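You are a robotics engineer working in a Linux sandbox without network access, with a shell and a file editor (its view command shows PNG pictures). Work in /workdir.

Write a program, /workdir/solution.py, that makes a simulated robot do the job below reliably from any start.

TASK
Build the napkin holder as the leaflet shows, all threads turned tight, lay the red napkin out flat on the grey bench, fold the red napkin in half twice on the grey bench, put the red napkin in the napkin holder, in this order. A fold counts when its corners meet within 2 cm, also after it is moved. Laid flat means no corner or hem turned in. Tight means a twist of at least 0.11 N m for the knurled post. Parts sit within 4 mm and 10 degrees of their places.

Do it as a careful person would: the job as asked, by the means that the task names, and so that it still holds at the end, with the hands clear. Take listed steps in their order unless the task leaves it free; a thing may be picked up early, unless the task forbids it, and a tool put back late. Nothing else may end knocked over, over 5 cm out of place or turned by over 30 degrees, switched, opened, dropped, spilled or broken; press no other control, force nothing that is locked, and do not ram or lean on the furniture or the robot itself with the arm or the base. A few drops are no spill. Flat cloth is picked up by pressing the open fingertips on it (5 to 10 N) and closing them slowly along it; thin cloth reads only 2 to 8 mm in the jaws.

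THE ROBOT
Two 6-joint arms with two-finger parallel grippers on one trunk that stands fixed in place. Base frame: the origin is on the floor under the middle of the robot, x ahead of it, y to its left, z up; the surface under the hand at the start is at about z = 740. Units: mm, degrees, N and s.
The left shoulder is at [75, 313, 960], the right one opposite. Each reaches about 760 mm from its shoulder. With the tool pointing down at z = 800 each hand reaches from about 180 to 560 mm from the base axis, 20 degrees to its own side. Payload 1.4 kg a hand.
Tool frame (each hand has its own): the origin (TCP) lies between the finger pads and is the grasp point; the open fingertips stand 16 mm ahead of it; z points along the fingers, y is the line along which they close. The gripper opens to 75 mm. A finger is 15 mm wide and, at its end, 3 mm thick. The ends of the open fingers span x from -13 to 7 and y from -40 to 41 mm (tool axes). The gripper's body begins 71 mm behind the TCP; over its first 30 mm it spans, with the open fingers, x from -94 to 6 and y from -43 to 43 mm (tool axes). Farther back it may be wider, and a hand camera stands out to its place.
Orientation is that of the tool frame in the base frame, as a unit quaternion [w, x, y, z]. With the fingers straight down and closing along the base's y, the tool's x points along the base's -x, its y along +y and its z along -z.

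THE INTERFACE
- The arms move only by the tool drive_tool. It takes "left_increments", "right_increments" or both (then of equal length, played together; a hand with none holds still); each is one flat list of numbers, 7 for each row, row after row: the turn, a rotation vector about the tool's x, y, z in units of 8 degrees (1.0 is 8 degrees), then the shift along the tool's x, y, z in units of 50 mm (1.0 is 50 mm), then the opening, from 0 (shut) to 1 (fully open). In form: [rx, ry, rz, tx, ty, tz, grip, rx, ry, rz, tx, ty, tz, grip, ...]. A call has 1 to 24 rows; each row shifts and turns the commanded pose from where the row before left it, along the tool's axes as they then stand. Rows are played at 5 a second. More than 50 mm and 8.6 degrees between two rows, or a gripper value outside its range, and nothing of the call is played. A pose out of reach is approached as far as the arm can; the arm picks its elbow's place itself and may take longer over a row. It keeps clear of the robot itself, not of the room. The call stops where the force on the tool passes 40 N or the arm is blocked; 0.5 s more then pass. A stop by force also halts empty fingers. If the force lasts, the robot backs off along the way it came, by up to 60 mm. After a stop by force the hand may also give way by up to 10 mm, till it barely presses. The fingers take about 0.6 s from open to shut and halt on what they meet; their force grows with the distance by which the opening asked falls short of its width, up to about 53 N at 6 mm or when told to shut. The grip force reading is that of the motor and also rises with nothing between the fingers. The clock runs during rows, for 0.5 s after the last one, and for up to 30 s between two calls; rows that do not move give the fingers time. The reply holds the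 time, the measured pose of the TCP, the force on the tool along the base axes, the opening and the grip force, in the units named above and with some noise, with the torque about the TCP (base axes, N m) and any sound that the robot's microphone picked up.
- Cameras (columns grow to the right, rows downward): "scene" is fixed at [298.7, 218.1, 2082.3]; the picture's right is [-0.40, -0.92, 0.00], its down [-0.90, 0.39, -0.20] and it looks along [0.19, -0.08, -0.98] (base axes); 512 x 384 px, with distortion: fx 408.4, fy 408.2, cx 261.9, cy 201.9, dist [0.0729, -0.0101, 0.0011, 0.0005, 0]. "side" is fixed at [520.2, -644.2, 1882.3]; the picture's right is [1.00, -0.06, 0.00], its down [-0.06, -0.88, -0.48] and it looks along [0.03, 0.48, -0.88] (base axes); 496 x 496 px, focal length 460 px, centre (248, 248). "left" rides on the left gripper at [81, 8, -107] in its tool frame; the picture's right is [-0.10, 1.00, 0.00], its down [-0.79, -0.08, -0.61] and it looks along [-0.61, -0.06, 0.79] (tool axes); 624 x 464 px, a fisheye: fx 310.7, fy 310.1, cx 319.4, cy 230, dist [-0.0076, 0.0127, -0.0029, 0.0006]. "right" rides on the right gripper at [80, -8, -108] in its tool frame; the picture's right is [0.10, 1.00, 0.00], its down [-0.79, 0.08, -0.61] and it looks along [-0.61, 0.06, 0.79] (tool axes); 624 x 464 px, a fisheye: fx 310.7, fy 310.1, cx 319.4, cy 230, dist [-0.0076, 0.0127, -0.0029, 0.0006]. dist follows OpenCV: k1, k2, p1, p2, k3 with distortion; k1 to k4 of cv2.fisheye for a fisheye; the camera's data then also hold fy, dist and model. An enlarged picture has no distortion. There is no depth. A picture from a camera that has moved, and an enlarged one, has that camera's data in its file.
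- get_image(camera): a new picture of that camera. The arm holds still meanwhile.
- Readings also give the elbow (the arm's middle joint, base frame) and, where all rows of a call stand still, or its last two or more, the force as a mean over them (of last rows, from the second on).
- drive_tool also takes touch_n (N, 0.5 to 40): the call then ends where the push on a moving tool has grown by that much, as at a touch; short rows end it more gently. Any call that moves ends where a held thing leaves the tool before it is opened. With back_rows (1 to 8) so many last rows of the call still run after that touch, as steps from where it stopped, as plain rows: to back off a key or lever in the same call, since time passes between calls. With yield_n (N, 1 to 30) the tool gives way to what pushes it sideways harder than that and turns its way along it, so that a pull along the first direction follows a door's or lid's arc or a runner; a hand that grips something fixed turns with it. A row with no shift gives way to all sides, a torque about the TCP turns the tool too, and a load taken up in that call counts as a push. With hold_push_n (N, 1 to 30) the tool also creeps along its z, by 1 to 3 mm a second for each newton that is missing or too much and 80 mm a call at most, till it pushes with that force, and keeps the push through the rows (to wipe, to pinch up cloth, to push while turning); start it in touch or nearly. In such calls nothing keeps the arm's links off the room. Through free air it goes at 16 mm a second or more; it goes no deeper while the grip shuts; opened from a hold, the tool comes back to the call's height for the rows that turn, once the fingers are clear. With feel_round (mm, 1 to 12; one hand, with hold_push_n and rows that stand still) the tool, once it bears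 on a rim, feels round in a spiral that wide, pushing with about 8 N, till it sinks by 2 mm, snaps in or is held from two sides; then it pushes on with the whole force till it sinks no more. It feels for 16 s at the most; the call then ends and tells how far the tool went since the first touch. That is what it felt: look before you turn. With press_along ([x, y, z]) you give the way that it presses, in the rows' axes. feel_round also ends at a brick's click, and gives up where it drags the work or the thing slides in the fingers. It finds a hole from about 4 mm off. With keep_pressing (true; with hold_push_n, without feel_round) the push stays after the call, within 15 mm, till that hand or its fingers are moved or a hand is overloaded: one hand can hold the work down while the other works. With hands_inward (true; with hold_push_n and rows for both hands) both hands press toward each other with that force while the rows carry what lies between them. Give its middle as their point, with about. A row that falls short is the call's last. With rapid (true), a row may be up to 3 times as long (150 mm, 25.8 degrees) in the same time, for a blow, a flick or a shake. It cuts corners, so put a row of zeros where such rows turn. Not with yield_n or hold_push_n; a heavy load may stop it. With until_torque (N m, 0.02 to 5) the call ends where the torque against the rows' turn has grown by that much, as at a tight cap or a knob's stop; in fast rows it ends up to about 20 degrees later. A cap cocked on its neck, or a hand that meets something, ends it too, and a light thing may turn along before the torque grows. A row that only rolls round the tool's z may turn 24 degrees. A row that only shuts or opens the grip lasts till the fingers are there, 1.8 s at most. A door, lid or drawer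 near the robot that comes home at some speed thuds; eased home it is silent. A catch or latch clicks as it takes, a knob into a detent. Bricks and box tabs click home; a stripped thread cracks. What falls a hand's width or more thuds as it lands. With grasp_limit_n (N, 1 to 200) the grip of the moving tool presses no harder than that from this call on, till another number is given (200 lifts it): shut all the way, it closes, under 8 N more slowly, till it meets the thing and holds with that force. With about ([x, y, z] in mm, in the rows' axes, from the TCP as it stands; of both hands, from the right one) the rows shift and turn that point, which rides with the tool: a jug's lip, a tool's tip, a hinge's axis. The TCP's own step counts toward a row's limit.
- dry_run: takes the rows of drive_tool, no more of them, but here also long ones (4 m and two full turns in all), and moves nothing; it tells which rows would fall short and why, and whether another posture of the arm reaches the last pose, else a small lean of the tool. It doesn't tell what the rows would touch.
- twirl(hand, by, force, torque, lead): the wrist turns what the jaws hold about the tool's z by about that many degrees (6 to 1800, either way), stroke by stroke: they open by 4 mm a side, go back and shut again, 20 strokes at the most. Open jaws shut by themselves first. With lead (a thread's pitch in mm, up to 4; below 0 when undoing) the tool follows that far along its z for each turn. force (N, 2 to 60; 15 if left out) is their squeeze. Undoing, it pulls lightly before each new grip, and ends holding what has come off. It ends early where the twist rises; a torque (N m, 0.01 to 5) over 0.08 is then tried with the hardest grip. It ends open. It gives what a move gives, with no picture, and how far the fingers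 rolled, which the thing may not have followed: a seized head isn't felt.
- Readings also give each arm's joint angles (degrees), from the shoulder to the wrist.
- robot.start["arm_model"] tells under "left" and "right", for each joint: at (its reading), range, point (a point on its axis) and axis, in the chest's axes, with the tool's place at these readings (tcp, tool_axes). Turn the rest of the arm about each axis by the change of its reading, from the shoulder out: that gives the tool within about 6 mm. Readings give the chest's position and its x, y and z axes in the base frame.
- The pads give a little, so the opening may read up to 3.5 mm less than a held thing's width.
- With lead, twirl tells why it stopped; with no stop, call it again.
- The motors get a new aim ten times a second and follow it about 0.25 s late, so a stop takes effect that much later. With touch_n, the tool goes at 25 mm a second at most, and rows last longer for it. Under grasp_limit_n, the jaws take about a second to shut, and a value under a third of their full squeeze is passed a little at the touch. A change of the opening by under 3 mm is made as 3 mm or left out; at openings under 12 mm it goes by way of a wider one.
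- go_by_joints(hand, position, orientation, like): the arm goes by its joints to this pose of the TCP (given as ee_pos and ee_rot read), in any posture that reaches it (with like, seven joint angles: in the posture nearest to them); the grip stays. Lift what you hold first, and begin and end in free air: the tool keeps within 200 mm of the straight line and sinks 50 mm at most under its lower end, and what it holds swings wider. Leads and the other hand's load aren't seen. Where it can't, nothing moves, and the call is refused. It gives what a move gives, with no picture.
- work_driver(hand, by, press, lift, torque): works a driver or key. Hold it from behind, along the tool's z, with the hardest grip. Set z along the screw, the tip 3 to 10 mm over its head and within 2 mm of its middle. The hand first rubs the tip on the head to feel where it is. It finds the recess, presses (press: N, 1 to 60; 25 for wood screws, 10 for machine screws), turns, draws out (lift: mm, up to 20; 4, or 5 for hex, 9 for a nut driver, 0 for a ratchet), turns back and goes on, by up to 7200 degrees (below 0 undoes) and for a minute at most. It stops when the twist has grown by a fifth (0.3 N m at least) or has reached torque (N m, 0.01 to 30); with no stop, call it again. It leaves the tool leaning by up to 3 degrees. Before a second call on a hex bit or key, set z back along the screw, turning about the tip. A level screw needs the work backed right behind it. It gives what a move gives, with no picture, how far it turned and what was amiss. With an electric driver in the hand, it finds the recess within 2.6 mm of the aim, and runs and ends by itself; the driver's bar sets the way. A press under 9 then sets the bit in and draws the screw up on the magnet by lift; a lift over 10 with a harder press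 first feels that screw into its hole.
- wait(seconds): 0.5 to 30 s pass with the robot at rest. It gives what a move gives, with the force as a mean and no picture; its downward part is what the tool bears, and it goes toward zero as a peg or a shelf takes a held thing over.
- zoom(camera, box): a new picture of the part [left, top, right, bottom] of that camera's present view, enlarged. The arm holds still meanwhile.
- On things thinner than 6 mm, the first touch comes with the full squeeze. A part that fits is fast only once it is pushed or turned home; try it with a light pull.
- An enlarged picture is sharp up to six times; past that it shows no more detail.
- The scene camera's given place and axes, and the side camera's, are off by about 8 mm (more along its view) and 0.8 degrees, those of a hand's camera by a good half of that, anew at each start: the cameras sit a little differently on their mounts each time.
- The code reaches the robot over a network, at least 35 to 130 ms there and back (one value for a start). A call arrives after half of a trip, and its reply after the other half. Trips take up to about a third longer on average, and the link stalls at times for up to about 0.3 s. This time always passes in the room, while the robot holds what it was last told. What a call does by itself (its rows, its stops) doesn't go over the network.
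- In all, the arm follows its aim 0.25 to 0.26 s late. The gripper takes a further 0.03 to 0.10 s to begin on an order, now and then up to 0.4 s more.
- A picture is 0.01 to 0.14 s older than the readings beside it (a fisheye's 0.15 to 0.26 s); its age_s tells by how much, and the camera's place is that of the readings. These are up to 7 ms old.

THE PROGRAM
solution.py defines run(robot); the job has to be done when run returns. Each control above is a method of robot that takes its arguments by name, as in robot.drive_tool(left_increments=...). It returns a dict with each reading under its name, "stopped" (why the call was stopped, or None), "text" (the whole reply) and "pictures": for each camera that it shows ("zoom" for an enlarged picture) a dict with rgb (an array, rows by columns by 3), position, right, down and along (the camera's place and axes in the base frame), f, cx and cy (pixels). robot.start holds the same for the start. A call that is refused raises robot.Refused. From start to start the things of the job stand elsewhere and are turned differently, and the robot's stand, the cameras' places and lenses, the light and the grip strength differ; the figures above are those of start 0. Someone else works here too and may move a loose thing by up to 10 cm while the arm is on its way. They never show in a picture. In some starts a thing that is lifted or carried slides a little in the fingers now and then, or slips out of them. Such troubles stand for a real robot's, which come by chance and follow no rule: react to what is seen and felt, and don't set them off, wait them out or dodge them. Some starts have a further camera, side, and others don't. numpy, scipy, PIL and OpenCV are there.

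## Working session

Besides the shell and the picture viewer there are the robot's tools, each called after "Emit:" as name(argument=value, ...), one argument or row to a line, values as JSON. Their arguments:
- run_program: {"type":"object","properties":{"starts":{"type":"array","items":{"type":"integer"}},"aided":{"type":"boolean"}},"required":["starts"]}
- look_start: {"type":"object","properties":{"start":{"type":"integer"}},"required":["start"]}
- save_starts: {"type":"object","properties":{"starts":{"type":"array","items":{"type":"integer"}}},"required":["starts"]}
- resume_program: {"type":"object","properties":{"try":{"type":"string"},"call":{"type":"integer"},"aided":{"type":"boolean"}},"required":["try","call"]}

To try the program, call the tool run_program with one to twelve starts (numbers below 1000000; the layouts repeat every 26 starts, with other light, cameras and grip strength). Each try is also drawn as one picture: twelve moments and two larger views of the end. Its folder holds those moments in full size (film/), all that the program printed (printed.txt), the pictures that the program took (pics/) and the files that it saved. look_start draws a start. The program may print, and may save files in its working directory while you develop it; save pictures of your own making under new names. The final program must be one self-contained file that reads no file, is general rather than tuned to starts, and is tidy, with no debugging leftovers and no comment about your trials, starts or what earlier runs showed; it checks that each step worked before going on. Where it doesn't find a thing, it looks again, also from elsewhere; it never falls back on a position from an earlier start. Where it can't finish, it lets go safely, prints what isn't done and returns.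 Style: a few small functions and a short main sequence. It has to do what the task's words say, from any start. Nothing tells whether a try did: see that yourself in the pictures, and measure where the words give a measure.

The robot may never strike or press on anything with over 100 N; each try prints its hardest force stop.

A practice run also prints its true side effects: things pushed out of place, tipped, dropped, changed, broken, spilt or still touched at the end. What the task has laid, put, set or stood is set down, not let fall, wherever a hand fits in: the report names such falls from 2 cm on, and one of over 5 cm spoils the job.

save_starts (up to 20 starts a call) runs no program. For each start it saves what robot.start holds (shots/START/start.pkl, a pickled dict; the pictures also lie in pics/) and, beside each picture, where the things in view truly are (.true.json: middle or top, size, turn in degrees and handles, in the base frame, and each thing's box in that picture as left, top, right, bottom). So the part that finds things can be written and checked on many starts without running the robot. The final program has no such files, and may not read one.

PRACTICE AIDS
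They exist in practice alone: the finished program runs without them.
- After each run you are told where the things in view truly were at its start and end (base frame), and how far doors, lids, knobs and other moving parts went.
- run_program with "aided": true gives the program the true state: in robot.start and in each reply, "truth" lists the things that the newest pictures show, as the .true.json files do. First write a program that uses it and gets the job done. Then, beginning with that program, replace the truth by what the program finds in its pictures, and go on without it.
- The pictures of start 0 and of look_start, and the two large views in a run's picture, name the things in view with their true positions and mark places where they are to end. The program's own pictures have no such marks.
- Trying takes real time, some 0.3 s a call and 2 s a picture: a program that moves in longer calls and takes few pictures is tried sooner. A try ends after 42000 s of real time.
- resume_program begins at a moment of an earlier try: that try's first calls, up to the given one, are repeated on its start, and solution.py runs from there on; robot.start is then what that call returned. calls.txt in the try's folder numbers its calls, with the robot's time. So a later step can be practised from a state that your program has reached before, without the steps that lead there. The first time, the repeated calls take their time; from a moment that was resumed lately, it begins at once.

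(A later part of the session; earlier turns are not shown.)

```bash
cd /workdir && cat >> dev/devtail.py <<'E'
class _P(_pk.Pickler):
    def persistent_id(s, o):
        if isinstance(o, _Log): return 'robot'
        if isinstance(o, type) and globals().get(o.__name__) is o: return 'G:' + o.__name__
    def reducer_override(s, o):
        if globals().get(type(o).__name__) is type(o) and not isinstance(o, _Log):
            d = dict(o.__dict__)
            if isinstance(o, View): d['tones'] = {}
            return (object.__new__, (type(o),), d)
        return NotImplemented
def checkpoint(room, name, extra=None):
    n = room.rig.robot.n
    with open(f'ck_{n}.pkl', 'wb') as f: _P(f).dump((room, extra, n))
    print(f'[checkpoint {name}: call {n}]')
def restore(robot, run, n):
    class U(_pk.Unpickler):
        def persistent_load(s, i): return robot if i == 'robot' else globals()[i[2:]]
    room, extra, robot.n = U(open(f'/workdir/runs/{run}/ck_{n}.pkl', 'rb')).load()
    return room, extra
def keep(view, name):
    cv2.imwrite(name + '.png', view.rgb[..., ::-1])
    d = {k: v for k, v in view.__dict__.items() if k not in ('tones', 'hand')}; d['hand'] = view.hand.name if view.hand else None
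    _pk.dump(d, open(name + '.pk', 'wb'))
E
cat >> dev/util.py <<'E'
def kept(run,name):
    v=object.__new__(View); v.__dict__=pickle.load(open(f'/workdir/runs/{run}/{name}.pk','rb')); v.tones={}; return v
def loadck(run,n):
    import lib
    class U(pickle.Unpickler):
        def persistent_load(s,i): return None if i=='robot' else getattr(lib,i[2:])
    return U(open(f'/workdir/runs/{run}/ck_{n}.pkl','rb')).load()[:2]
E
cat > tests/close.py <<'E'
def run(robot):
    robot = _Log(robot)
    room = Room(robot); rig = room.rig
    cal = survey(room)
    checkpoint(room, 'survey', cal)
    H, B = room.holder, room.board
    R, L = rig.right, rig.left
    def shots(hand, name, p, r, dirs, dist=190):
        for i, d in enumerate(dirs):
            v = look_at(room, hand, p, dist, along=d, lowest=800)
            keep(v, f'{name}{i}w'); keep(rig.zoom(v, p + box((-r, r), (-r, r), (-r, r)) * 0.8), f'{name}{i}')
    dirs = (-Z, unit([1, 0, -0.7]), unit([0, -1, -0.7]))
    shots(R, 'stud', carry(H, (-60, 131, 15)), 18, dirs)
    shots(R, 'socket', carry(H, (-131, 81, 15)), 18, dirs)
    shots(R, 'slot', carry(H, (0, -130, 15)), 45, dirs)
    rest(room, R)
    d = at(B) - [476, 418, 740]
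    shots(L, 'post', d + [347, 472, 757], 35, (-Z, unit([1, 0, -0.7]), unit([0, 1, -0.7]), unit([0.5, -1, -0.7])))
    shots(L, 'postb', d + [588, 343, 751], 35, (-Z, unit([1, 0, -0.7]), unit([0.3, 1, -0.7])))
    shots(L, 'plate', d + [352, 384, 769], 40, (-Z, unit([1, 0.3, -0.7]), unit([-1, -0.3, -0.7])))
    shots(L, 'rail', d + [528, 433, 778], 90, (-Z, unit([1, 0.3, -0.7]), unit([-0.3, 1, -0.7])), 250)
    rest(room, L)
E
python3 build.py tests/close.py
```

```text
(no output)
```

Emit:
run_program(
  starts=[0],
  aided=true,
)

```text
start 0: the program ran to its end; ended at 185 s after 127 calls; force stops 0; side effects: none; picture: runs/008_start0/film.png
truly, at the start (base frame, mm): napkin holder middle [537.0, -248.0, 752.0], turned -5.0 degrees; name plate middle [352.0, 384.0, 769.0], turned -74.0 degrees; wire rail middle [519.0, 466.0, 778.0], turned -74.0 degrees; knurled post middle [588.0, 343.0, 751.0], turned -77.0 degrees; wire rail middle [538.0, 399.0, 778.0], turned -74.0 degrees; knurled post middle [347.0, 472.0, 757.0], turned 119.0 degrees; red napkin middle [464.0, 161.0, 760.0], its own corners [[499.0, 186.0, 740.0], [564.0, 106.0, 744.0], [428.0, 88.0, 741.0], [367.0, 278.0, 741.0]], 23% lying open; grey bench top [648.0, 80.0, 740.0], turned -90.0 degrees; napkin holder top [537.0, -248.0, 752.0], turned -5.0 degrees; rail board middle [476.0, 418.0, 755.0], turned -74.0 degrees
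truly, at the end (base frame, mm): napkin holder middle [539.0, -255.0, 752.0], turned -4.0 degrees; name plate middle [349.0, 356.0, 769.0], turned -87.0 degrees; wire rail middle [529.0, 400.0, 778.0], turned -87.0 degrees; knurled post middle [566.0, 188.0, 751.0], turned -111.0 degrees; wire rail middle [533.0, 330.0, 778.0], turned -87.0 degrees; knurled post middle [378.0, 508.0, 751.0], turned -89.0 degrees; red napkin middle [463.0, 159.0, 760.0], its own corners [[494.0, 179.0, 741.0], [562.0, 100.0, 745.0], [428.0, 88.0, 741.0], [368.0, 278.0, 741.0]], 22% lying open; grey bench top [648.0, 80.0, 740.0], turned -90.0 degrees; napkin holder top [539.0, -255.0, 752.0], turned -4.0 degrees; rail board middle [476.0, 362.0, 755.0], turned -87.0 degrees
[checkpoint survey: call 59]
```

```bash
cd /workdir/runs/008_start0 && ls; cat calls.txt | sed -n 58,130p | cut -c1-150 | head -80
```

```text
calls.pkl
calls.txt
ck_59.pkl
film
film.png
pics
plate0.pk
plate0.png
plate0w.pk
plate0w.png
plate1.pk
plate1.png
plate1w.pk
plate1w.png
plate2.pk
plate2.png
plate2w.pk
plate2w.png
post0.pk
post0.png
post0w.pk
post0w.png
post1.pk
post1.png
post1w.pk
post1w.png
post2.pk
post2.png
post2w.pk
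post2w.png
post3.pk
post3.png
post3w.pk
post3w.png
postb0.pk
postb0.png
postb0w.pk
postb0w.png
postb1.pk
postb1.png
postb1w.pk
postb1w.png
postb2.pk
postb2.png
postb2w.pk
postb2w.png
printed.txt
rail0.pk
rail0.png
rail0w.pk
rail0w.png
rail1.pk
rail1.png
rail1w.pk
rail1w.png
rail2.pk
rail2.png
rail2w.pk
rail2w.png
slot0.pk
slot0.png
slot0w.pk
slot0w.png
slot1.pk
slot1.png
slot1w.pk
slot1w.png
slot2.pk
slot2.png
slot2w.pk
slot2w.png
socket0.pk
socket0.png
socket0w.pk
socket0w.png
socket1.pk
socket1.png
socket1w.pk
socket1w.png
socket2.pk
socket2.png
socket2w.pk
socket2w.png
solution.py
stud0.pk
stud0.png
stud0w.pk
stud0w.png
stud1.pk
stud1.png
stud1w.pk
stud1w.png
stud2.pk
stud2.png
stud2w.pk
stud2w.png
58 99.4 s get_image
59 103.8 s drive_tool
60 107.0 s drive_tool
61 107.2 s get_image
62 107.3 s zoom
63 110.4 s drive_tool
64 110.5 s get_image
65 110.7 s zoom
66 114.0 s drive_tool
67 114.1 s get_image
68 114.2 s zoom
69 116.6 s drive_tool
70 116.7 s get_image
71 116.8 s zoom
72 119.2 s drive_tool
73 119.3 s get_image
74 119.4 s zoom
75 122.5 s drive_tool
76 122.7 s get_image
77 122.8 s zoom
78 125.7 s drive_tool
79 125.8 s get_image
80 125.9 s zoom
81 129.4 s drive_tool
82 129.6 s get_image
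83 129.7 s zoom
84 133.0 s drive_tool
85 133.1 s get_image
86 133.3 s zoom
87 136.7 s drive_tool
88 138.8 s drive_tool
89 138.9 s get_image
90 139.1 s zoom
91 141.4 s drive_tool
92 141.5 s get_image
93 141.7 s zoom
94 144.6 s drive_tool
95 144.7 s get_image
96 144.8 s zoom
97 150.2 s drive_tool
98 150.3 s get_image
99 150.5 s zoom
100 153.2 s drive_tool
101 153.3 s get_image
102 153.4 s zoom
103 156.5 s drive_tool
104 156.6 s get_image
105 156.8 s zoom
106 160.5 s drive_tool
107 160.6 s get_image
108 160.7 s zoom
109 163.5 s drive_tool
110 163.6 s get_image
111 163.7 s zoom
112 166.2 s drive_tool
113 166.4 s get_image
114 166.5 s zoom
115 170.9 s drive_tool
116 171.0 s get_image
117 171.1 s zoom
118 173.2 s drive_tool
119 173.3 s get_image
120 173.5 s zoom
121 177.0 s drive_tool
122 177.1 s get_image
123 177.3 s zoom
124 180.6 s drive_tool
125 180.7 s get_image
126 180.9 s zoom
127 185.1 s drive_tool
```

View /workdir/runs/008_start0/film.png

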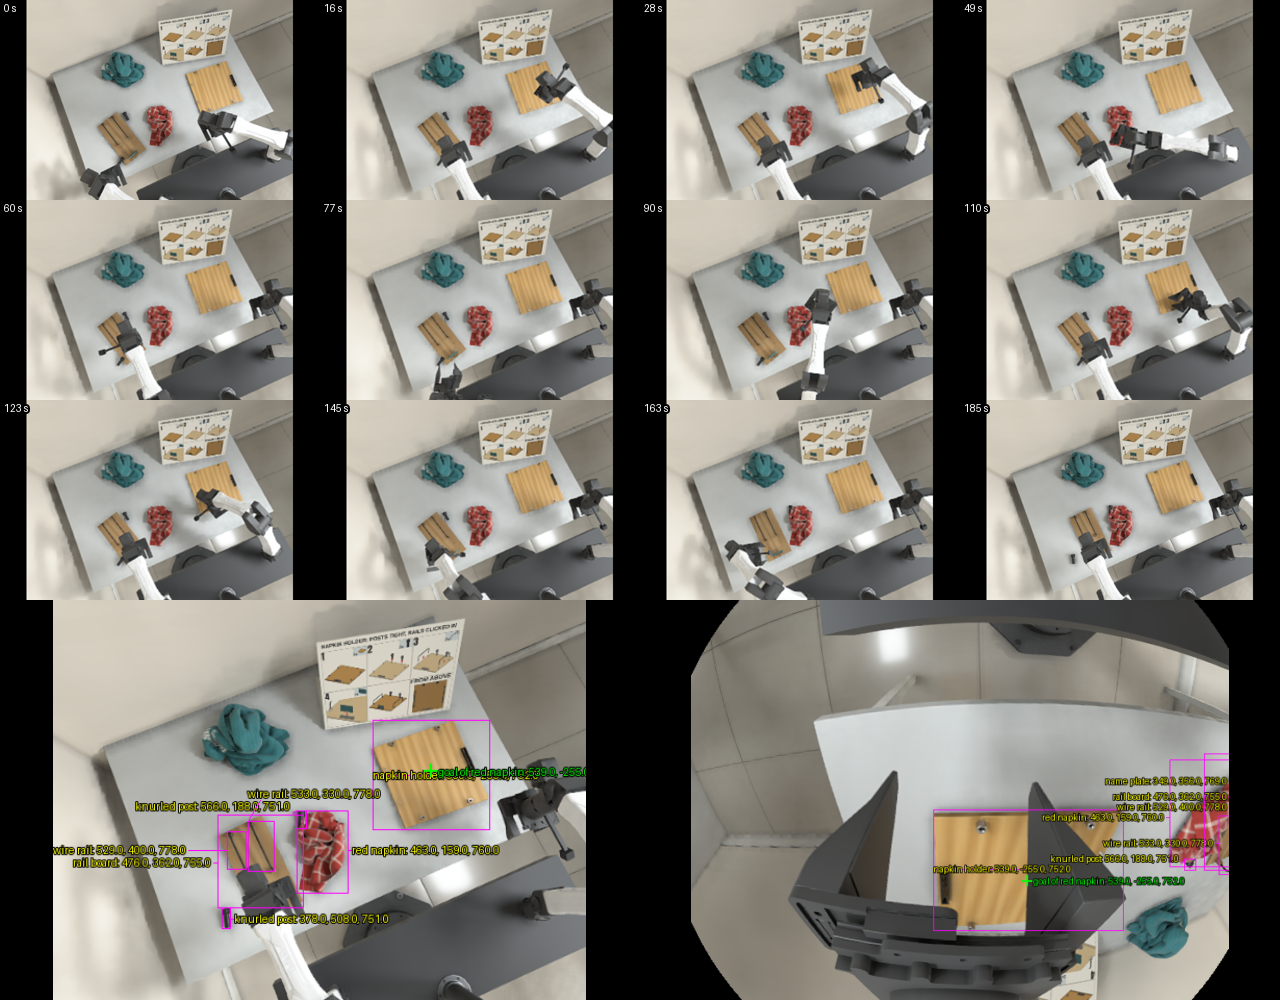

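```bash
cd /workdir/dev && cat > when.py <<'E'
from util import *
last={}
for n,(name,a,r) in enumerate(calls(sys.argv[1])):
    if 'left_ee_pos' in r: L,R=r['left_ee_pos'],r['right_ee_pos']
    seen={}
    for t in r.get('truth',[]):
        if 'centre' not in t: continue
        seen.setdefault(t['name'],[]).append(np.array(t['centre']))
    for k,cs in seen.items():
        for c in cs:
            if k in last and min(norm(c-o) for o in last[k])>1.5: print(n,name,k,c,'L',L,'R',R)
            last.setdefault(k,[]).append(c)
E
python3 when.py 008_start0; cd ../runs/008_start0; python3 ../../dev/mont.py ../../dev/a.png 3 0.7 stud0.png stud1.png stud2.png socket0.png socket1.png socket2.png slot0.png slot1.png slot2.png
```

```text
0 start wire rail [538. 399. 778.] L [238.6, 491.2, 958.8] R [267.8, -57.9, 986.5]
0 start knurled post [347. 472. 757.] L [238.6, 491.2, 958.8] R [267.8, -57.9, 986.5]
78 drive_tool napkin holder [ 538. -255.  752.] L [303.4, 335.1, 956.0] R [440.8, -442.4, 759.8]
100 drive_tool name plate [450. 305. 769.] L [567.0, 318.7, 820.5] R [255.2, -350.8, 914.1]
100 drive_tool wire rail [637. 302. 779.] L [567.0, 318.7, 820.5] R [255.2, -350.8, 914.1]
100 drive_tool wire rail [623. 234. 778.] L [567.0, 318.7, 820.5] R [255.2, -350.8, 914.1]
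100 drive_tool knurled post [566. 188. 751.] L [567.0, 318.7, 820.5] R [255.2, -350.8, 914.1]
100 drive_tool knurled post [379. 511. 751.] L [567.0, 318.7, 820.5] R [255.2, -350.8, 914.1]
100 drive_tool red napkin [463. 159. 760.] L [567.0, 318.7, 820.5] R [255.2, -350.8, 914.1]
100 drive_tool rail board [576. 279. 755.] L [567.0, 318.7, 820.5] R [255.2, -350.8, 914.1]
106 drive_tool wire rail [637. 304. 779.] L [570.2, 310.7, 811.7] R [255.0, -350.9, 914.1]
109 drive_tool name plate [349. 356. 769.] L [371.8, 419.4, 831.5] R [255.0, -350.9, 914.0]
109 drive_tool wire rail [529. 400. 778.] L [371.8, 419.4, 831.5] R [255.0, -350.9, 914.0]
109 drive_tool wire rail [533. 330. 778.] L [371.8, 419.4, 831.5] R [255.0, -350.9, 914.0]
109 drive_tool rail board [476. 362. 755.] L [371.8, 419.4, 831.5] R [255.0, -350.9, 914.0]
```

View /workdir/dev/a.png

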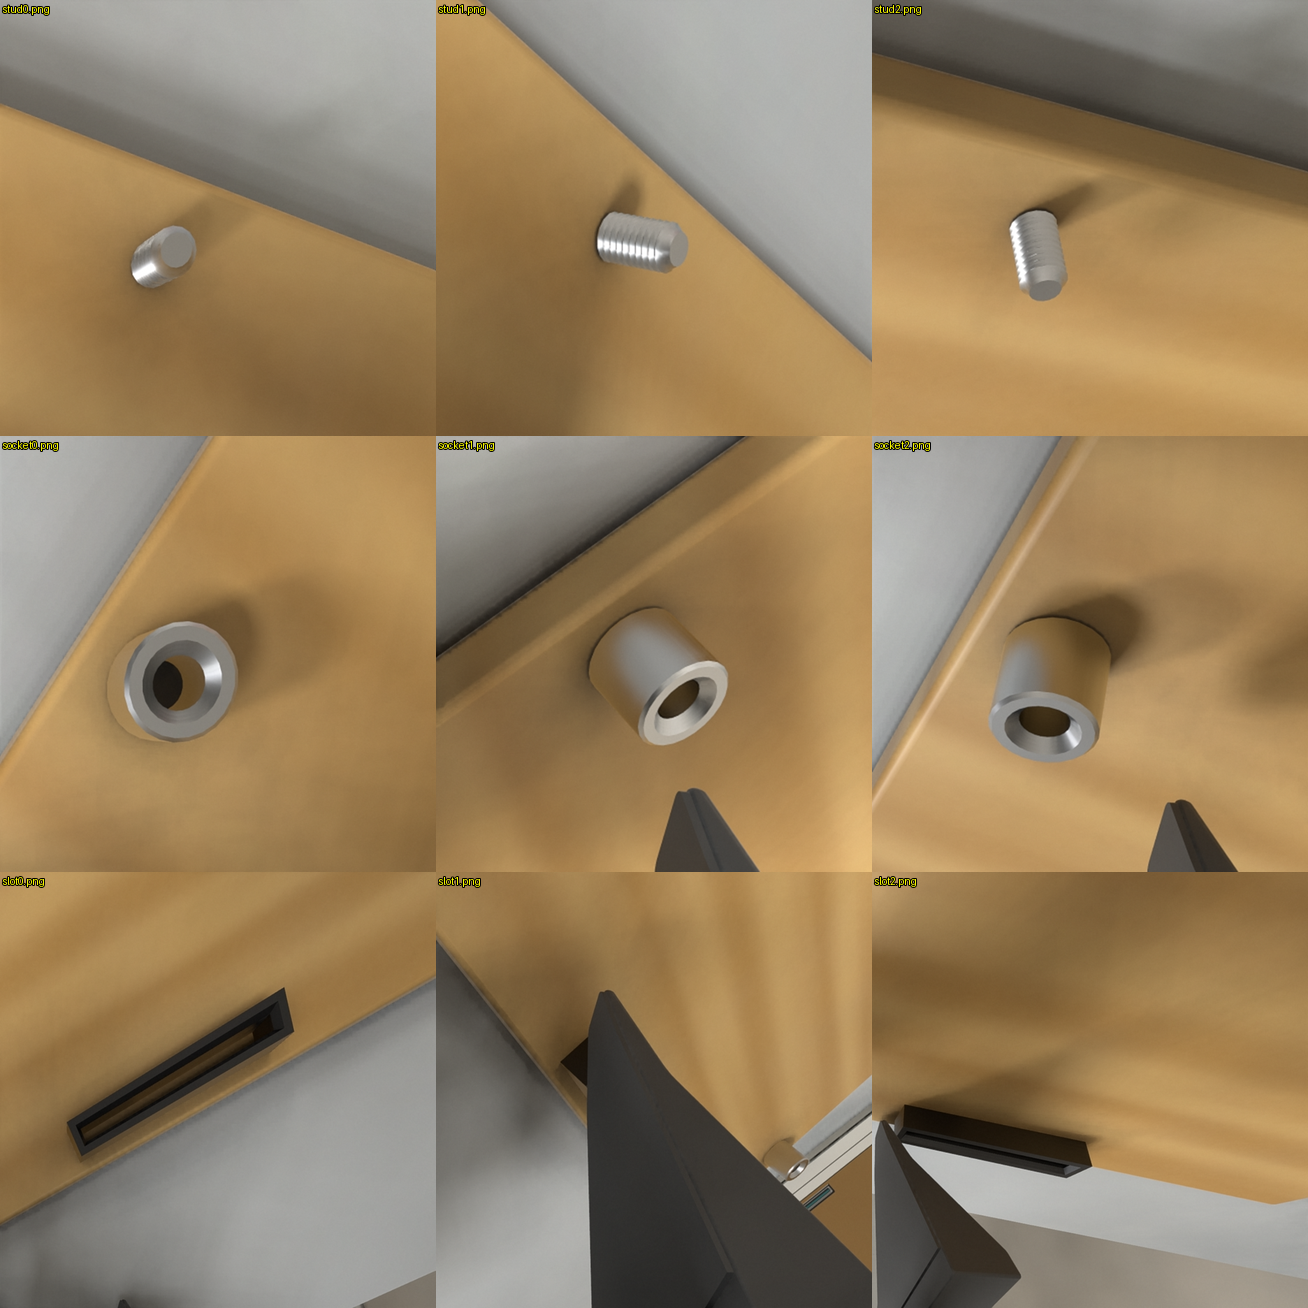

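```bash
cd /workdir/dev && cat > show.py <<'E'
from util import *
C=calls(sys.argv[1]); off=int(sys.argv[2].split('+')[0]) if '+' in sys.argv[2] else 0
for n in sys.argv[2:]:
    if '+' in n: continue
    name,a,r=C[int(n)-off]
    print(n,name,{k:(len(v)//7 if 'incr' in k else v) for k,v in a.items()})
    t=r['text']; 
    print('   ',' | '.join(l for l in t.split('\n') if not l.startswith(('truth','chest','left_elbow','right_elbow')))[:1100])
E
python3 show.py 008_start0 72 75 78 81 87
```

```text
72 drive_tool {'right_increments': 8}
    time: 119.2 | left_ee_pos: [303.6, 335.1, 956.2] | left_ee_rot: [0.002, 0.011, 1.0, 0.009] | left_wrist_force: [1.6, 0.4, 0.9] | left_moment: [-0.01, -0.01, 0.05] | left_grip_width: 75.0 | left_grasp_force: 0.1 | left_joint angles: [-6.3, 3.8, 0.0, 106.0, 69.8, 90.9, -7.4] | right_ee_pos: [370.1, -199.7, 785.5] | right_ee_rot: [0.145, 0.334, 0.912, 0.191] | right_wrist_force: [3.1, -0.3, -1.1] | right_moment: [0.04, 0.07, 0.04] | right_grip_width: 75.0 | right_grasp_force: 0.1 | right_joint angles: [6.0, 17.9, 0.0, 140.4, -3.5, 78.0, 48.9] | right joints allow a turn about the tool's z of: [70.0, -180.0]
75 drive_tool {'right_increments': 12}
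    time: 122.5 | left_ee_pos: [303.5, 335.0, 956.0] | left_ee_rot: [0.001, 0.013, 1.0, 0.009] | left_wrist_force: [-0.4, 0.0, 0.5] | left_moment: [-0.03, -0.01, 0.02] | left_grip_width: 75.0 | left_grasp_force: 0.1 | left_joint angles: [-6.2, 3.8, 0.0, 106.0, 69.9, 91.0, -7.7] | right_ee_pos: [397.9, -160.6, 792.3] | right_ee_rot: [0.1, 0.638, 0.734, -0.209] | right_wrist_force: [-6.5, -4.9, 0.5] | right_moment: [0.09, -0.06, 0.06] | right_grip_width: 75.0 | right_grasp_force: 0.0 | right_joint angles: [25.2, 44.3, 0.0, 87.7, 66.1, 109.9, 110.5] | right joints allow a turn about the tool's z of: [0.0, -230.0]
78 drive_tool {'right_increments': 11}
    time: 125.7 | left_ee_pos: [303.4, 335.1, 956.0] | left_ee_rot: [0.001, 0.013, 1.0, 0.009] | left_wrist_force: [0.2, 0.0, -0.3] | left_moment: [0.01, -0.05, 0.03] | left_grip_width: 75.0 | left_grasp_force: 0.1 | left_joint angles: [-6.2, 3.8, 0.0, 106.0, 69.9, 91.0, -7.7] | right_ee_pos: [440.8, -442.4, 759.8] | right_ee_rot: [-0.114, 0.891, 0.426, 0.112] | right_wrist_force: [-0.6, 0.2, 1.2] | right_moment: [0.09, -0.06, 0.03] | right_grip_width: 75.0 | right_grasp_force: 0.0 | right_joint angles: [-33.7, 47.7, 0.0, 95.3, 41.8, 72.2, 94.5] | right joints allow a turn about the tool's z of: [20.0, -220.0]
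81 drive_tool {'right_increments': 14}
    time: 129.4 | left_ee_pos: [303.4, 335.1, 956.0] | left_ee_rot: [0.001, 0.013, 1.0, 0.009] | left_wrist_force: [-0.3, -0.7, 0.8] | left_moment: [-0.05, -0.02, 0.03] | left_grip_width: 75.0 | left_grasp_force: 0.0 | left_joint angles: [-6.2, 3.8, 0.0, 106.0, 69.9, 91.0, -7.7] | right_ee_pos: [422.9, -407.1, 772.4] | right_ee_rot: [0.067, 0.364, 0.901, 0.225] | right_wrist_force: [-3.7, 1.6, 6.7] | right_moment: [-0.1, 0.25, -0.17] | right_grip_width: 74.9 | right_grasp_force: 0.1 | right_joint angles: [-29.4, 42.8, 0.0, 100.7, 31.8, 63.3, 15.6] | right joints allow a turn about the tool's z of: [100.0, -130.0]
87 drive_tool {'right_increments': 14}
    time: 136.7 | left_ee_pos: [303.3, 335.2, 956.0] | left_ee_rot: [0.001, 0.013, 1.0, 0.009] | left_wrist_force: [0.3, 0.4, -0.4] | left_moment: [-0.01, -0.05, 0.04] | left_grip_width: 75.0 | left_grasp_force: 0.0 | left_joint angles: [-6.2, 3.8, 0.0, 106.0, 69.9, 91.0, -7.7] | right_ee_pos: [255.5, -350.9, 914.2] | right_ee_rot: [-0.038, 0.073, 0.996, 0.026] | right_wrist_force: [0.9, 1.3, 0.4] | right_moment: [-0.07, -0.05, -0.03] | right_grip_width: 75.0 | right_grasp_force: 0.0 | right_joint angles: [-14.9, 1.1, 0.0, 119.7, 64.1, 87.9, -6.6] | right joints allow a turn about the tool's z of: [130.0, -120.0]
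```

```bash
cd /workdir/runs/008_start0; python3 ../../dev/mont.py ../../dev/a.png 3 0.7 post0.png post1.png post2.png post3.png plate0.png plate1.png plate2.png rail0.png rail1.png
```

```text
(no output)
```

View /workdir/dev/a.png

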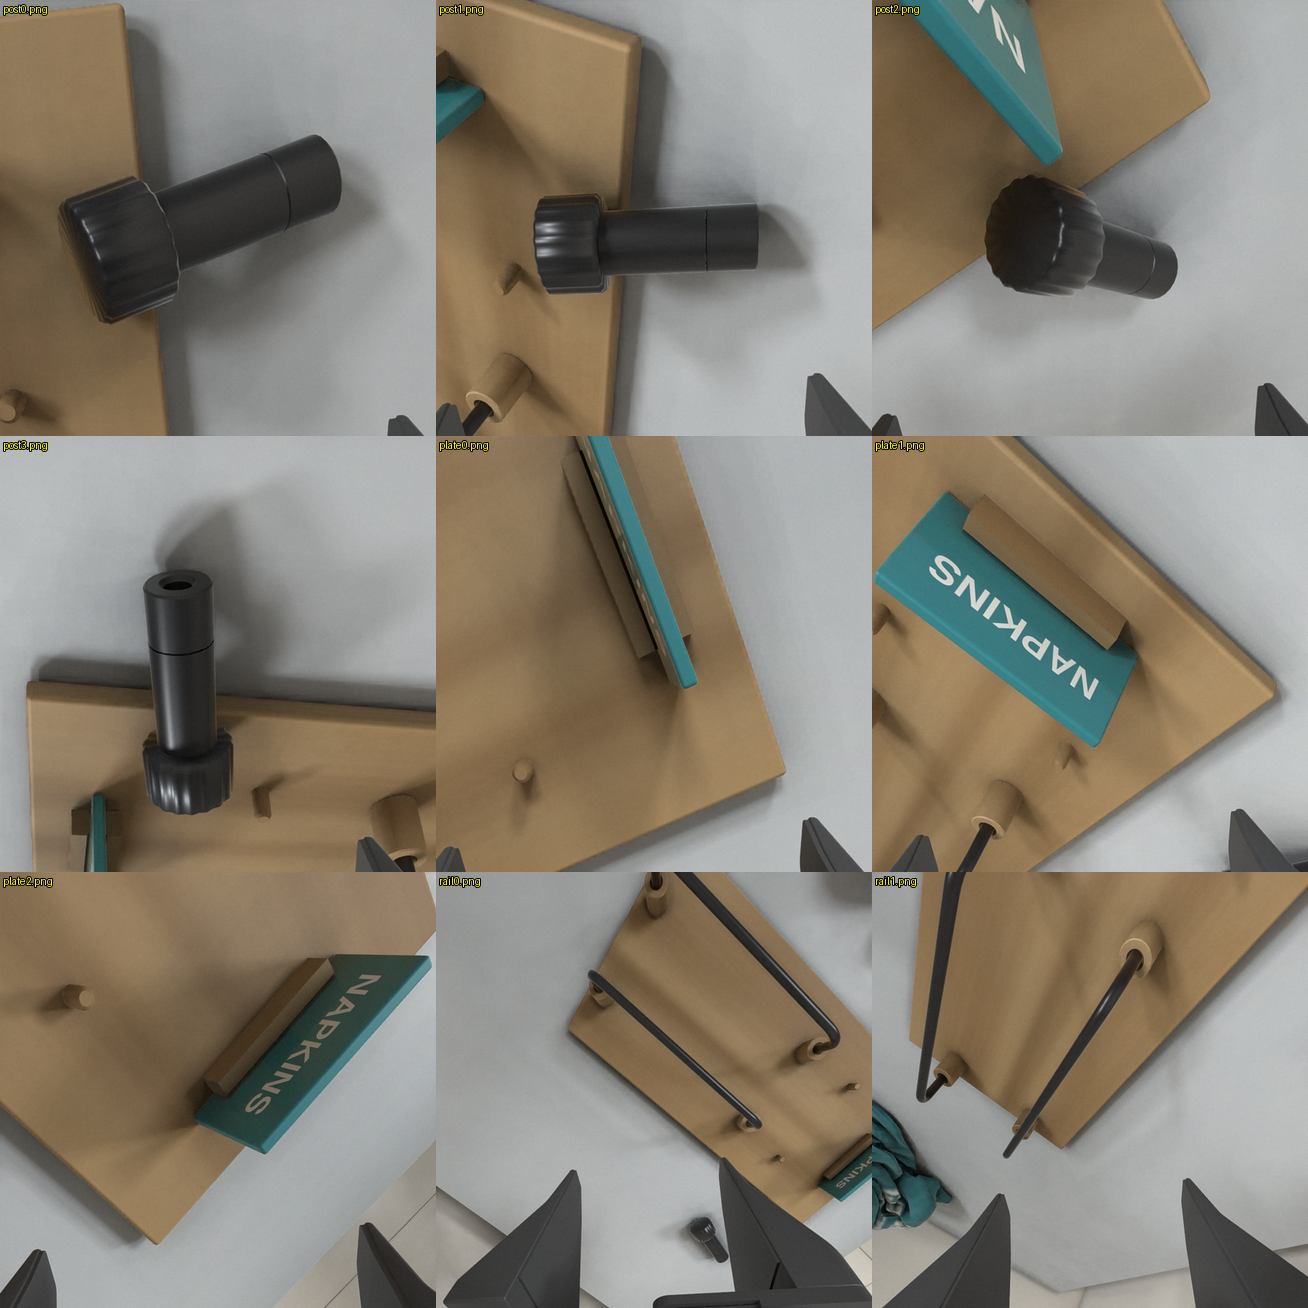

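```bash
cd /workdir/dev && cat > drift.py <<'E'
from util import *
C=calls(sys.argv[1]); cmd={h:readpose(C[0][2],h) for h in('left','right')}
for n,(name,a,r) in enumerate(C):
    if name!='drive_tool': continue
    for h in cmd:
        if h+'_increments' in a:
            before=cmd[h].copy(); qs=[]
            for row in np.reshape(a[h+'_increments'],(-1,7)): cmd[h]=cmd[h]@twist(np.r_[row[3:6]*50,row[:3]*8]); qs.append(inverse(1 if h=='left' else -1,cmd[h]))
            d=apart(cmd[h],readpose(r,h))
            if d[0]>6 or d[1]>1.5 or r['stopped']:
                print(n,h,np.round(d,1),at(readpose(r,h))-at(cmd[h]),r['stopped'],[l for l in r['text'].split('\n') if ':' not in l[:32]][:3]); print('   q',qs[-1],r[h+'_joint angles'], 'max',np.max(qs,0),'min',np.min(qs,0))
                cmd[h]=readpose(r,h)
E
python3 drift.py 008_start0; python3 -c "
from util import *
r=calls('008_start0')[69][2]; print(r['text'][:1500]); print(r.keys())"
```

```text
29 right [33.9  9.6] [ 27.8  -17.46  -8.32] None ['right hand out of reach, approached as far as the arm can: row 10 (row 10: the arm would meet the other arm; short by 7.0 mm and 2.0 degrees)', "right joints allow a turn about the tool's z of: [0.0, -60.0]"]
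   q [ 82.29  45.16  40.06  63.64 124.48 -61.03] [78.1, 43.3, 0.0, 43.3, 62.1, 121.6, -54.7] max [ 82.29  45.16  68.06  63.64 124.48 -14.57] min [ 50.4   29.54  40.06  52.52 104.03 -61.03]
31 right [7.6 1.3] [-0.98 -1.48 -7.35] None ["right joints allow a turn about the tool's z of: [10.0, -220.0]"]
   q [ 57.84  37.37  74.68  22.85  91.29 100.29] [57.9, 37.9, 0.0, 74.6, 23.5, 91.7, 99.6] max [ 77.26  42.95  74.68  60.38 120.42 100.29] min [ 57.84  37.37  44.84  22.85  91.29 -48.28]
63 right [35.6  7. ] [21.49  8.64 27.04] None ["right joints allow a turn about the tool's z of: [30.0, -210.0]"]
   q [  4.45  32.72 144.08 -36.96  74.89  80.57] [4.5, 31.7, 0.0, 143.1, -41.9, 72.3, 82.4] max [  4.45  46.74 144.08  35.17  74.89  86.12] min [  2.86  32.72  95.67 -36.96  72.24  80.57]
66 right [35.4  6.4] [-18.15  -5.15 -29.94] None ["right joints allow a turn about the tool's z of: [0.0, -240.0]"]
   q [ 27.23  40.11  86.32  50.99 115.1  110.46] [27.6, 44.8, 0.0, 85.1, 54.3, 114.6, 111.3] max [ 27.23  40.11 138.22  50.99 115.1  110.46] min [  6.37  31.66  86.32 -32.93  75.69  84.69]
78 right [8.6 1.8] [0.64 5.99 6.14] None ["right joints allow a turn about the tool's z of: [20.0, -220.0]"]
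   q [-33.76  48.72  94.17  42.04  74.04  94.64] [-33.7, 47.7, 0.0, 95.3, 41.8, 72.2, 94.5] max [ 19.45  48.72  94.22  63.55 106.28 109.09] min [-33.76  44.59  88.82  42.04  74.04  94.64]
81 right [37.8 10.7] [-31.92  20.2    0.65] None ["right joints allow a turn about the tool's z of: [100.0, -130.0]"]
   q [-29.47  42.63 100.63  22.33  63.58  13.87] [-29.4, 42.8, 0.0, 100.7, 31.8, 63.3, 15.6] max [-29.47  47.33 100.63  40.42  71.55  88.27] min [-33.33  42.63  95.62  22.33  63.58  13.87]
84 right [17.7  6.3] [  6.32 -15.91  -4.57] None ["right joints allow a turn about the tool's z of: [20.0, -210.0]"]
   q [ -7.97  49.06  81.36  62.6  110.48  90.81] [-8.0, 47.8, 0.0, 84.7, 56.2, 115.5, 88.6] max [ -7.97  49.06  99.19  62.6  110.48  90.81] min [-27.66  43.38  81.36  34.29  67.15  22.  ]
87 right [28.5  6. ] [ 12.48   3.79 -25.37] None ["right joints allow a turn about the tool's z of: [130.0, -120.0]"]
   q [-16.95   2.65 113.91  74.13  87.01 -10.04] [-14.9, 1.1, 0.0, 119.7, 64.1, 87.9, -6.6] max [ -8.69  44.42 113.91  74.13 113.18  80.94] min [-16.95   2.65  86.76  57.57  87.01 -10.04]
100 left [10.1  1.9] [-0.69  8.66  5.21] None ["left joints allow a turn about the tool's z of: [10.0, -220.0]"]
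   q [  8.5   53.7   68.39  52.32 104.98 -98.74] [8.0, 53.4, 0.0, 68.3, 52.8, 106.6, -98.4] max [  8.5   53.7  106.59  52.32 104.98 -98.74] min [ -36.     27.76   68.39   51.12   66.58 -104.2 ]
103 left [14.   2.4] [ -1.03  -9.39 -10.3 ] None ["left joints allow a turn about the tool's z of: [90.0, -150.0]"]
   q [  6.71  47.42  79.7   28.03 110.27 -28.42] [7.2, 48.6, 0.0, 79.3, 28.3, 108.4, -28.6] max [  7.92  52.83  79.7   50.5  110.27 -28.42] min [  6.71  47.42  69.39  28.03 107.01 -91.96]
time: 116.6
left_ee_pos: [303.7, 335.0, 956.2]
left_ee_rot: [0.002, 0.011, 1.0, 0.009]
left_wrist_force: [0.4, -0.6, 0.8]
left_moment: [0.0, -0.03, 0.03]
left_grip_width: 75.0
left_grasp_force: 0.1
left_joint angles: [-6.2, 3.8, 0.0, 106.0, 69.8, 90.9, -7.4]
left_elbow: [97.1, 304.0, 1223.0]
right_ee_pos: [407.3, -214.0, 773.4]
right_ee_rot: [-0.152, 0.557, 0.813, 0.076]
right_wrist_force: [0.7, 0.5, 1.0]
right_moment: [-0.04, 0.0, 0.0]
right_grip_width: 75.0
right_grasp_force: 0.1
right_joint angles: [-0.2, 44.8, 0.0, 98.1, 47.0, 73.0, 67.1]
right_elbow: [266.1, -301.0, 1146.8]
right joints allow a turn about the tool's z of: [50.0, -190.0]
chest position: [0.0, -0.1, 959.9]
chest axes: [[1.0, 0.0, 0.0], [0.0, 1.0, 0.0], [0.0, 0.0, 1.0]]
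dict_keys(['stopped', 'text', 'time', 'left_ee_pos', 'left_ee_rot', 'left_wrist_force', 'left_moment', 'left_grip_width', 'left_grasp_force', 'left_joint angles', 'left_elbow', 'right_ee_pos', 'right_ee_rot', 'right_wrist_force', 'right_moment', 'right_grip_width', 'right_grasp_force', 'right_joint angles', 'right_elbow', "right joints allow a turn about the tool's z of", 'chest position', 'chest axes', 'truth', 'pictures'])
```

```bash
cd /workdir
cd dev && cat > size.py <<'E'
from util import *
for i in range(0,26,2):
    v=View(shot(i)['pictures']['scene']); t=[t for t in truth(i) if t['name']=='red napkin'][0]
    c=np.array(t['centre']); P=Plan(v,755,c[:2]-200,c[:2]+200,2.0)
    m=(P.logs[...,0]-P.logs[...,1])>0.45; m=ndimage.binary_fill_holes(ndimage.binary_closing(m,iterations=5))
    oc=np.array(t['own_corners'])[:,:2]
    print(i,round(np.sqrt(m.sum()*4/t['lies_open'])),t['lies_open'],t['top_z'],norm(oc-np.roll(oc,1,0)).round(), np.array(t['own_corners'])[:,2])
E
python3 size.py
```

```text
0 330 0.23 808.0 [161. 103. 137. 200.] [740. 744. 741. 741.]
2 348 0.24 800.0 [174. 120.  99. 250.] [741. 741. 741. 741.]
4 350 0.27 794.0 [159. 111. 100. 246.] [741. 741. 741. 741.]
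6 341 0.24 797.0 [178. 122. 106. 255.] [740. 752. 741. 741.]
8 325 0.23 801.0 [172. 116. 138. 212.] [741. 741. 741. 741.]
10 352 0.28 796.0 [161. 118. 135. 206.] [740. 742. 741. 741.]
12 351 0.34 798.0 [172. 115. 129. 214.] [741. 741. 741. 741.]
14 343 0.3 799.0 [183.  98. 131. 244.] [740. 755. 741. 741.]
16 348 0.32 798.0 [163. 121. 149. 191.] [741. 745. 741. 741.]
18 330 0.27 799.0 [183. 110. 118. 230.] [741. 744. 741. 741.]
20 350 0.29 801.0 [185. 113. 119. 219.] [740. 748. 741. 741.]
22 333 0.3 799.0 [180. 100. 139. 215.] [741. 755. 741. 741.]
24 344 0.22 831.0 [172. 107. 116. 215.] [740. 741. 746. 741.]
```

```bash
cd /workdir && python3 - <<'E'
s=open('src/b_robot.py').read()
s=s.replace('''            if reply["stopped"]:
                for hand in paths:
                    hand.command = hand.read.copy()
                break
        return reply
''','''            short = [hand for hand in paths if hand.name + " hand out of reach" in reply["text"]]
            for hand in paths if reply["stopped"] else short:
                hand.command = hand.read.copy()
            if reply["stopped"] or short:
                return reply["stopped"] or "out of reach"
        return None
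''')
s=s.replace('''    def drive(self, paths, **options):
''','''    def drive(self, paths, **options):
        """Play (pose, opening) pairs for one or both hands; returns why they were cut short, if they were."""
''')
s=s.replace('''            hand.update(reply)
        return reply
''','''            hand.update(reply)
        self.reply = reply
        return reply
''')
open('src/b_robot.py','w').write(s)
s=open('src/c_plan.py').read()
s=s.replace('''        if not hand.follow(path + path[-1:], opening)["stopped"]:
            return
''','''        if not hand.follow(path + path[-1:], opening):
            length, angle = apart(hand.pose, goal)
            if length < 9 and angle < 2.2:
                return
            hand.command = hand.read.copy()
''')
s=s.replace('''            blocks += [capsule(*carry(self.board, [(x, y, 5), (x, y, 24)]), 8) for x in (-35, 35) for y in (-22, 140)]
''','''            blocks += [capsule(*carry(self.board, [(x, y, 5), (x, y, 24)]), 8) for x in (-35, 35) for y in (-22, 140)]
            blocks += [capsule(*carry(self.holder, [(x, y, 5), (x, y, SOCKET_TOP - 6)]), 7)
                       for x in (-SOCKET_X, SOCKET_X) for y in (-SOCKET_Y, SOCKET_Y)]
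            blocks += [Block(self.holder @ shift(y=SLOT_Y), (39, 6, SLOT_TOP))]
''')
s=s.replace('''            theirs = arm_balls(partner, partner.aim if other is None else other)
''','''            theirs = arm_balls(partner, partner.aim if other is None else other) + [0, 0, 0, 20]
''').replace("theirs = theirs[theirs[:, 3] > 9]","theirs = theirs[theirs[:, 3] > 29]")
open('src/c_plan.py','w').write(s)
E
cat > tests/cloth0.py <<'E'
def run(robot):
    robot = _Log(robot)
    room = Room(robot); rig = room.rig
    cal = survey(room)
    checkpoint(room, 'survey', cal)
    R, L = rig.right, rig.left
    robot.get_image(camera='scene')
    off = at(room.holder) - np.array(things(rig, 'napkin holder')[0]['centre']); off[2] = 0
    nap = things(rig, 'red napkin')[0]
    c = np.array(nap['centre']) + off; k = np.array(nap['own_corners'][3]) + off
    keep(rig.zoom(rig.overview(), c + box((-150, 150), (-150, 150), (0,))), 'heap')
    v = look_at(room, L, c, 330, lowest=880); keep(rig.zoom(v, c + box((-130, 130), (-130, 130), (0,))), 'heapL')
    inward = unit((c - k) * [1, 1, 0]); p = k + 25 * inward; p[2] = BENCH_Z
    tools = [shift(*(p + 16 * Z)) @ turn(Z, heading(inward) + a) @ DOWN for a in (0, 180)]
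    tool = tools[int(np.argmax(L.slack(tools)))]
    travel(room, L, moved(tool, 100 * Z), 30)
    L.go(moved(tool, 12 * Z), 20); L.settle(moved(tool, 12 * Z)); keep(L.picture(), 'before')
    L.go(moved(tool, 1 * Z), 6)
    print('low', at(L.pose), L.force)
    t0 = _tm.time()
    L.follow([L.aim] * 6, hold_push_n=7); print(rig.reply['text'].split('chest axes')[1][:400]); print('pressed', at(L.pose), L.force)
    rig.drive({L: [(L.aim, w) for w in np.linspace(28, 0, 12)] + [(L.aim, 0)] * 3}, hold_push_n=7)
    print('shut', at(L.pose), L.force, L.width, rig.reply['left_grasp_force'], _tm.time() - t0); print(rig.reply['text'][-500:])
    L.command = L.read.copy()
    L.nudge(60 * Z, 15); print('up', at(L.pose), at(L.aim), L.width); keep(L.picture(), 'lifted')
    t0 = _tm.time(); s0 = rig.reply['time']
    top = shift(430, 60, 1340) @ turn(Z, -33) @ turn(Y, -80) @ DOWN
    print(L.joints(top), L.slack(top))
    L.follow(L.arc(top)); L.jaws(0)
    print('top', at(L.pose), L.width, 'real', _tm.time() - t0, 'sim', rig.reply['time'] - s0)
    keep(rig.overview(), 'hang'); keep(rig.picture('side'), 'hangside')
    print(things(rig, 'red napkin'))
    checkpoint(room, 'hang', cal)
    keep(look_at(room, R, np.array([430, 60, 1080.]), 450, along=unit([0.3, 1, 0])), 'hangR')
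E
python3 build.py tests/cloth0.py
```

```text
(no output)
```

Emit:
run_program(
  starts=[0],
  aided=true,
)

```text
start 0: the program ran to its end; ended at 146 s after 80 calls; force stops 0; side effects: none; picture: runs/009_start0/film.png
truly, at the start (base frame, mm): napkin holder middle [537.0, -248.0, 752.0], turned -5.0 degrees; name plate middle [352.0, 384.0, 769.0], turned -74.0 degrees; wire rail middle [519.0, 466.0, 778.0], turned -74.0 degrees; knurled post middle [588.0, 343.0, 751.0], turned -77.0 degrees; wire rail middle [538.0, 399.0, 778.0], turned -74.0 degrees; knurled post middle [347.0, 472.0, 757.0], turned 119.0 degrees; red napkin middle [464.0, 161.0, 760.0], its own corners [[499.0, 186.0, 740.0], [564.0, 106.0, 744.0], [428.0, 88.0, 741.0], [367.0, 278.0, 741.0]], 23% lying open; grey bench top [648.0, 80.0, 740.0], turned -90.0 degrees; napkin holder top [537.0, -248.0, 752.0], turned -5.0 degrees; rail board middle [476.0, 418.0, 755.0], turned -74.0 degrees
truly, at the end (base frame, mm): napkin holder middle [537.0, -248.0, 752.0], turned -5.0 degrees; name plate middle [352.0, 384.0, 769.0], turned -74.0 degrees; wire rail middle [519.0, 466.0, 778.0], turned -74.0 degrees; knurled post middle [588.0, 343.0, 751.0], turned -77.0 degrees; wire rail middle [538.0, 399.0, 778.0], turned -74.0 degrees; knurled post middle [347.0, 472.0, 757.0], turned 119.0 degrees; red napkin middle [464.0, 162.0, 759.0], its own corners [[499.0, 186.0, 740.0], [564.0, 106.0, 744.0], [429.0, 79.0, 741.0], [378.0, 286.0, 741.0]], 24% lying open; grey bench top [648.0, 80.0, 740.0], turned -90.0 degrees; napkin holder top [537.0, -248.0, 752.0], turned -5.0 degrees
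[checkpoint survey: call 59]
low [373.6 260.3 759.8] [-0.5  0.7  1.9]
: [[1.0, 0.0, 0.0001], [0.0, 1.0, 0.0001], [-0.0001, -0.0001, 1.0]]
pressed [373.7 260.5 759.3] [-1.   0.4  7. ]
shut [374.1 261.3 759.3] [-1.3 -0.1 10.3] 1.9 0.2 82.4430832862854
os: [301.7, -340.4, 958.0]
right_ee_rot: [-0.004, 0.013, 1.0, -0.003]
right_wrist_force: [-0.1, 1.1, -1.0]
right_mean force: [0.55, -0.01, 0.01]
right_moment: [0.04, -0.01, -0.04]
right_grip_width: 75.0
right_grasp_force: 0.1
right_joint angles: [-8.1, 4.2, 0.0, 105.4, 70.8, 90.3, -6.6]
right_elbow: [98.9, -306.0, 1223.0]
left joints allow a turn about the tool's z of: [80.0, -160.0]
chest position: [-0.1, -0.2, 959.9]
chest axes: [[1.0, 0.0, 0.0002], [0.0, 1.0, 0.0001], [-0.0002, -0.0001, 1.0]]
up [371.1 262.4 799.3] [374.1 261.3 819.3] 0.0
[32.9 10.2 41.1 48.8 90.6 -1.1] 9.65410456107849
top [ 429.3   66.2 1323.7] 0.0 real 3.4268367290496826 sim 4.800000000000011
[{'name': 'red napkin', 'centre': [464.0, 162.0, 759.0], 'corners': [[378.0, 286.0, 741.0], [365.0, 147.0, 790.0], [497.0, 67.0, 758.0], [585.0, 175.0, 751.0]], 'top_z': 802.0, 'own_corners': [[499.0, 186.0, 740.0], [564.0, 106.0, 744.0], [429.0, 79.0, 741.0], [378.0, 286.0, 741.0]], 'lies_open': 0.24}]
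[checkpoint hang: call 78]
```

```bash
cd /workdir/runs/009_start0; python3 ../../dev/mont.py ../../dev/a.png 2 1 heap.png heapL.png before.png lifted.png; cd ../../dev; python3 show.py 009_start0 69 70 71 | cut -c1-700; sed -n 64,76p ../runs/009_start0/calls.txt
```

```text
69 get_image {'camera': 'left'}
    taken
70 drive_tool {'left_increments': 2}
    time: 117.7 | left_ee_pos: [389.1, 255.1, 757.1] | left_ee_rot: [-0.002, 0.436, 0.9, 0.008] | left_wrist_force: [-0.5, 0.7, 1.9] | left_moment: [-0.02, 0.09, 0.04] | left_grip_width: 29.4 | left_grasp_force: 0.0 | left_joint angles: [13.0, 37.5, 0.0, 109.4, 33.1, 91.0, -38.7] | right_ee_pos: [301.8, -340.4, 957.9] | right_ee_rot: [-0.004, 0.013, 1.0, -0.003] | right_wrist_force: [0.5, 0.6, 0.0] | right_moment: [0.02, -0.01, 0.0] | right_grip_width: 75.0 | right_grasp_force: 0.1 | right_joint angles: [-8.1, 4.2, 0.0, 105.3, 70.8, 90.3, -6.6] | left joints allow a turn about the tool's z of: [80.0, -160.0]
71 drive_tool {'left_increments': 6, 'hold_push_n': 7}
    time: 119.5 | left_ee_pos: [389.2, 255.3, 756.6] | left_ee_rot: [-0.002, 0.436, 0.9, 0.008] | left_wrist_force: [-0.8, 0.3, 7.2] | left_mean force: [-1.01, 0.43, 6.98] | left_moment: [-0.13, 0.09, 0.04] | left_grip_width: 29.6 | left_grasp_force: 0.1 | left_joint angles: [13.0, 37.6, 0.0, 109.4, 33.0, 91.0, -38.7] | right_ee_pos: [301.8, -340.4, 957.9] | right_ee_rot: [-0.004, 0.013, 1.0, -0.003] | right_wrist_force: [0.8, -0.1, -0.2] | right_mean force: [0.67, -0.2, 0.04] | right_moment: [0.03, 0.01, -0.03] | right_grip_width: 75.0 | right_grasp_force: 0.0 | right_joint angles: [-8.1, 4.2, 0.0, 105.3, 70.8, 90.3, -6.6] | left joints allow a turn about the tool's z of: [80.0, -160.0]
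64 109.2 s get_image
65 109.3 s zoom
66 114.0 s drive_tool
67 115.7 s drive_tool
68 116.5 s drive_tool
69 116.6 s get_image
70 117.7 s drive_tool
71 119.5 s drive_tool
72 134.7 s drive_tool
73 136.1 s drive_tool
74 136.3 s get_image
75 139.9 s drive_tool
76 140.9 s drive_tool
```

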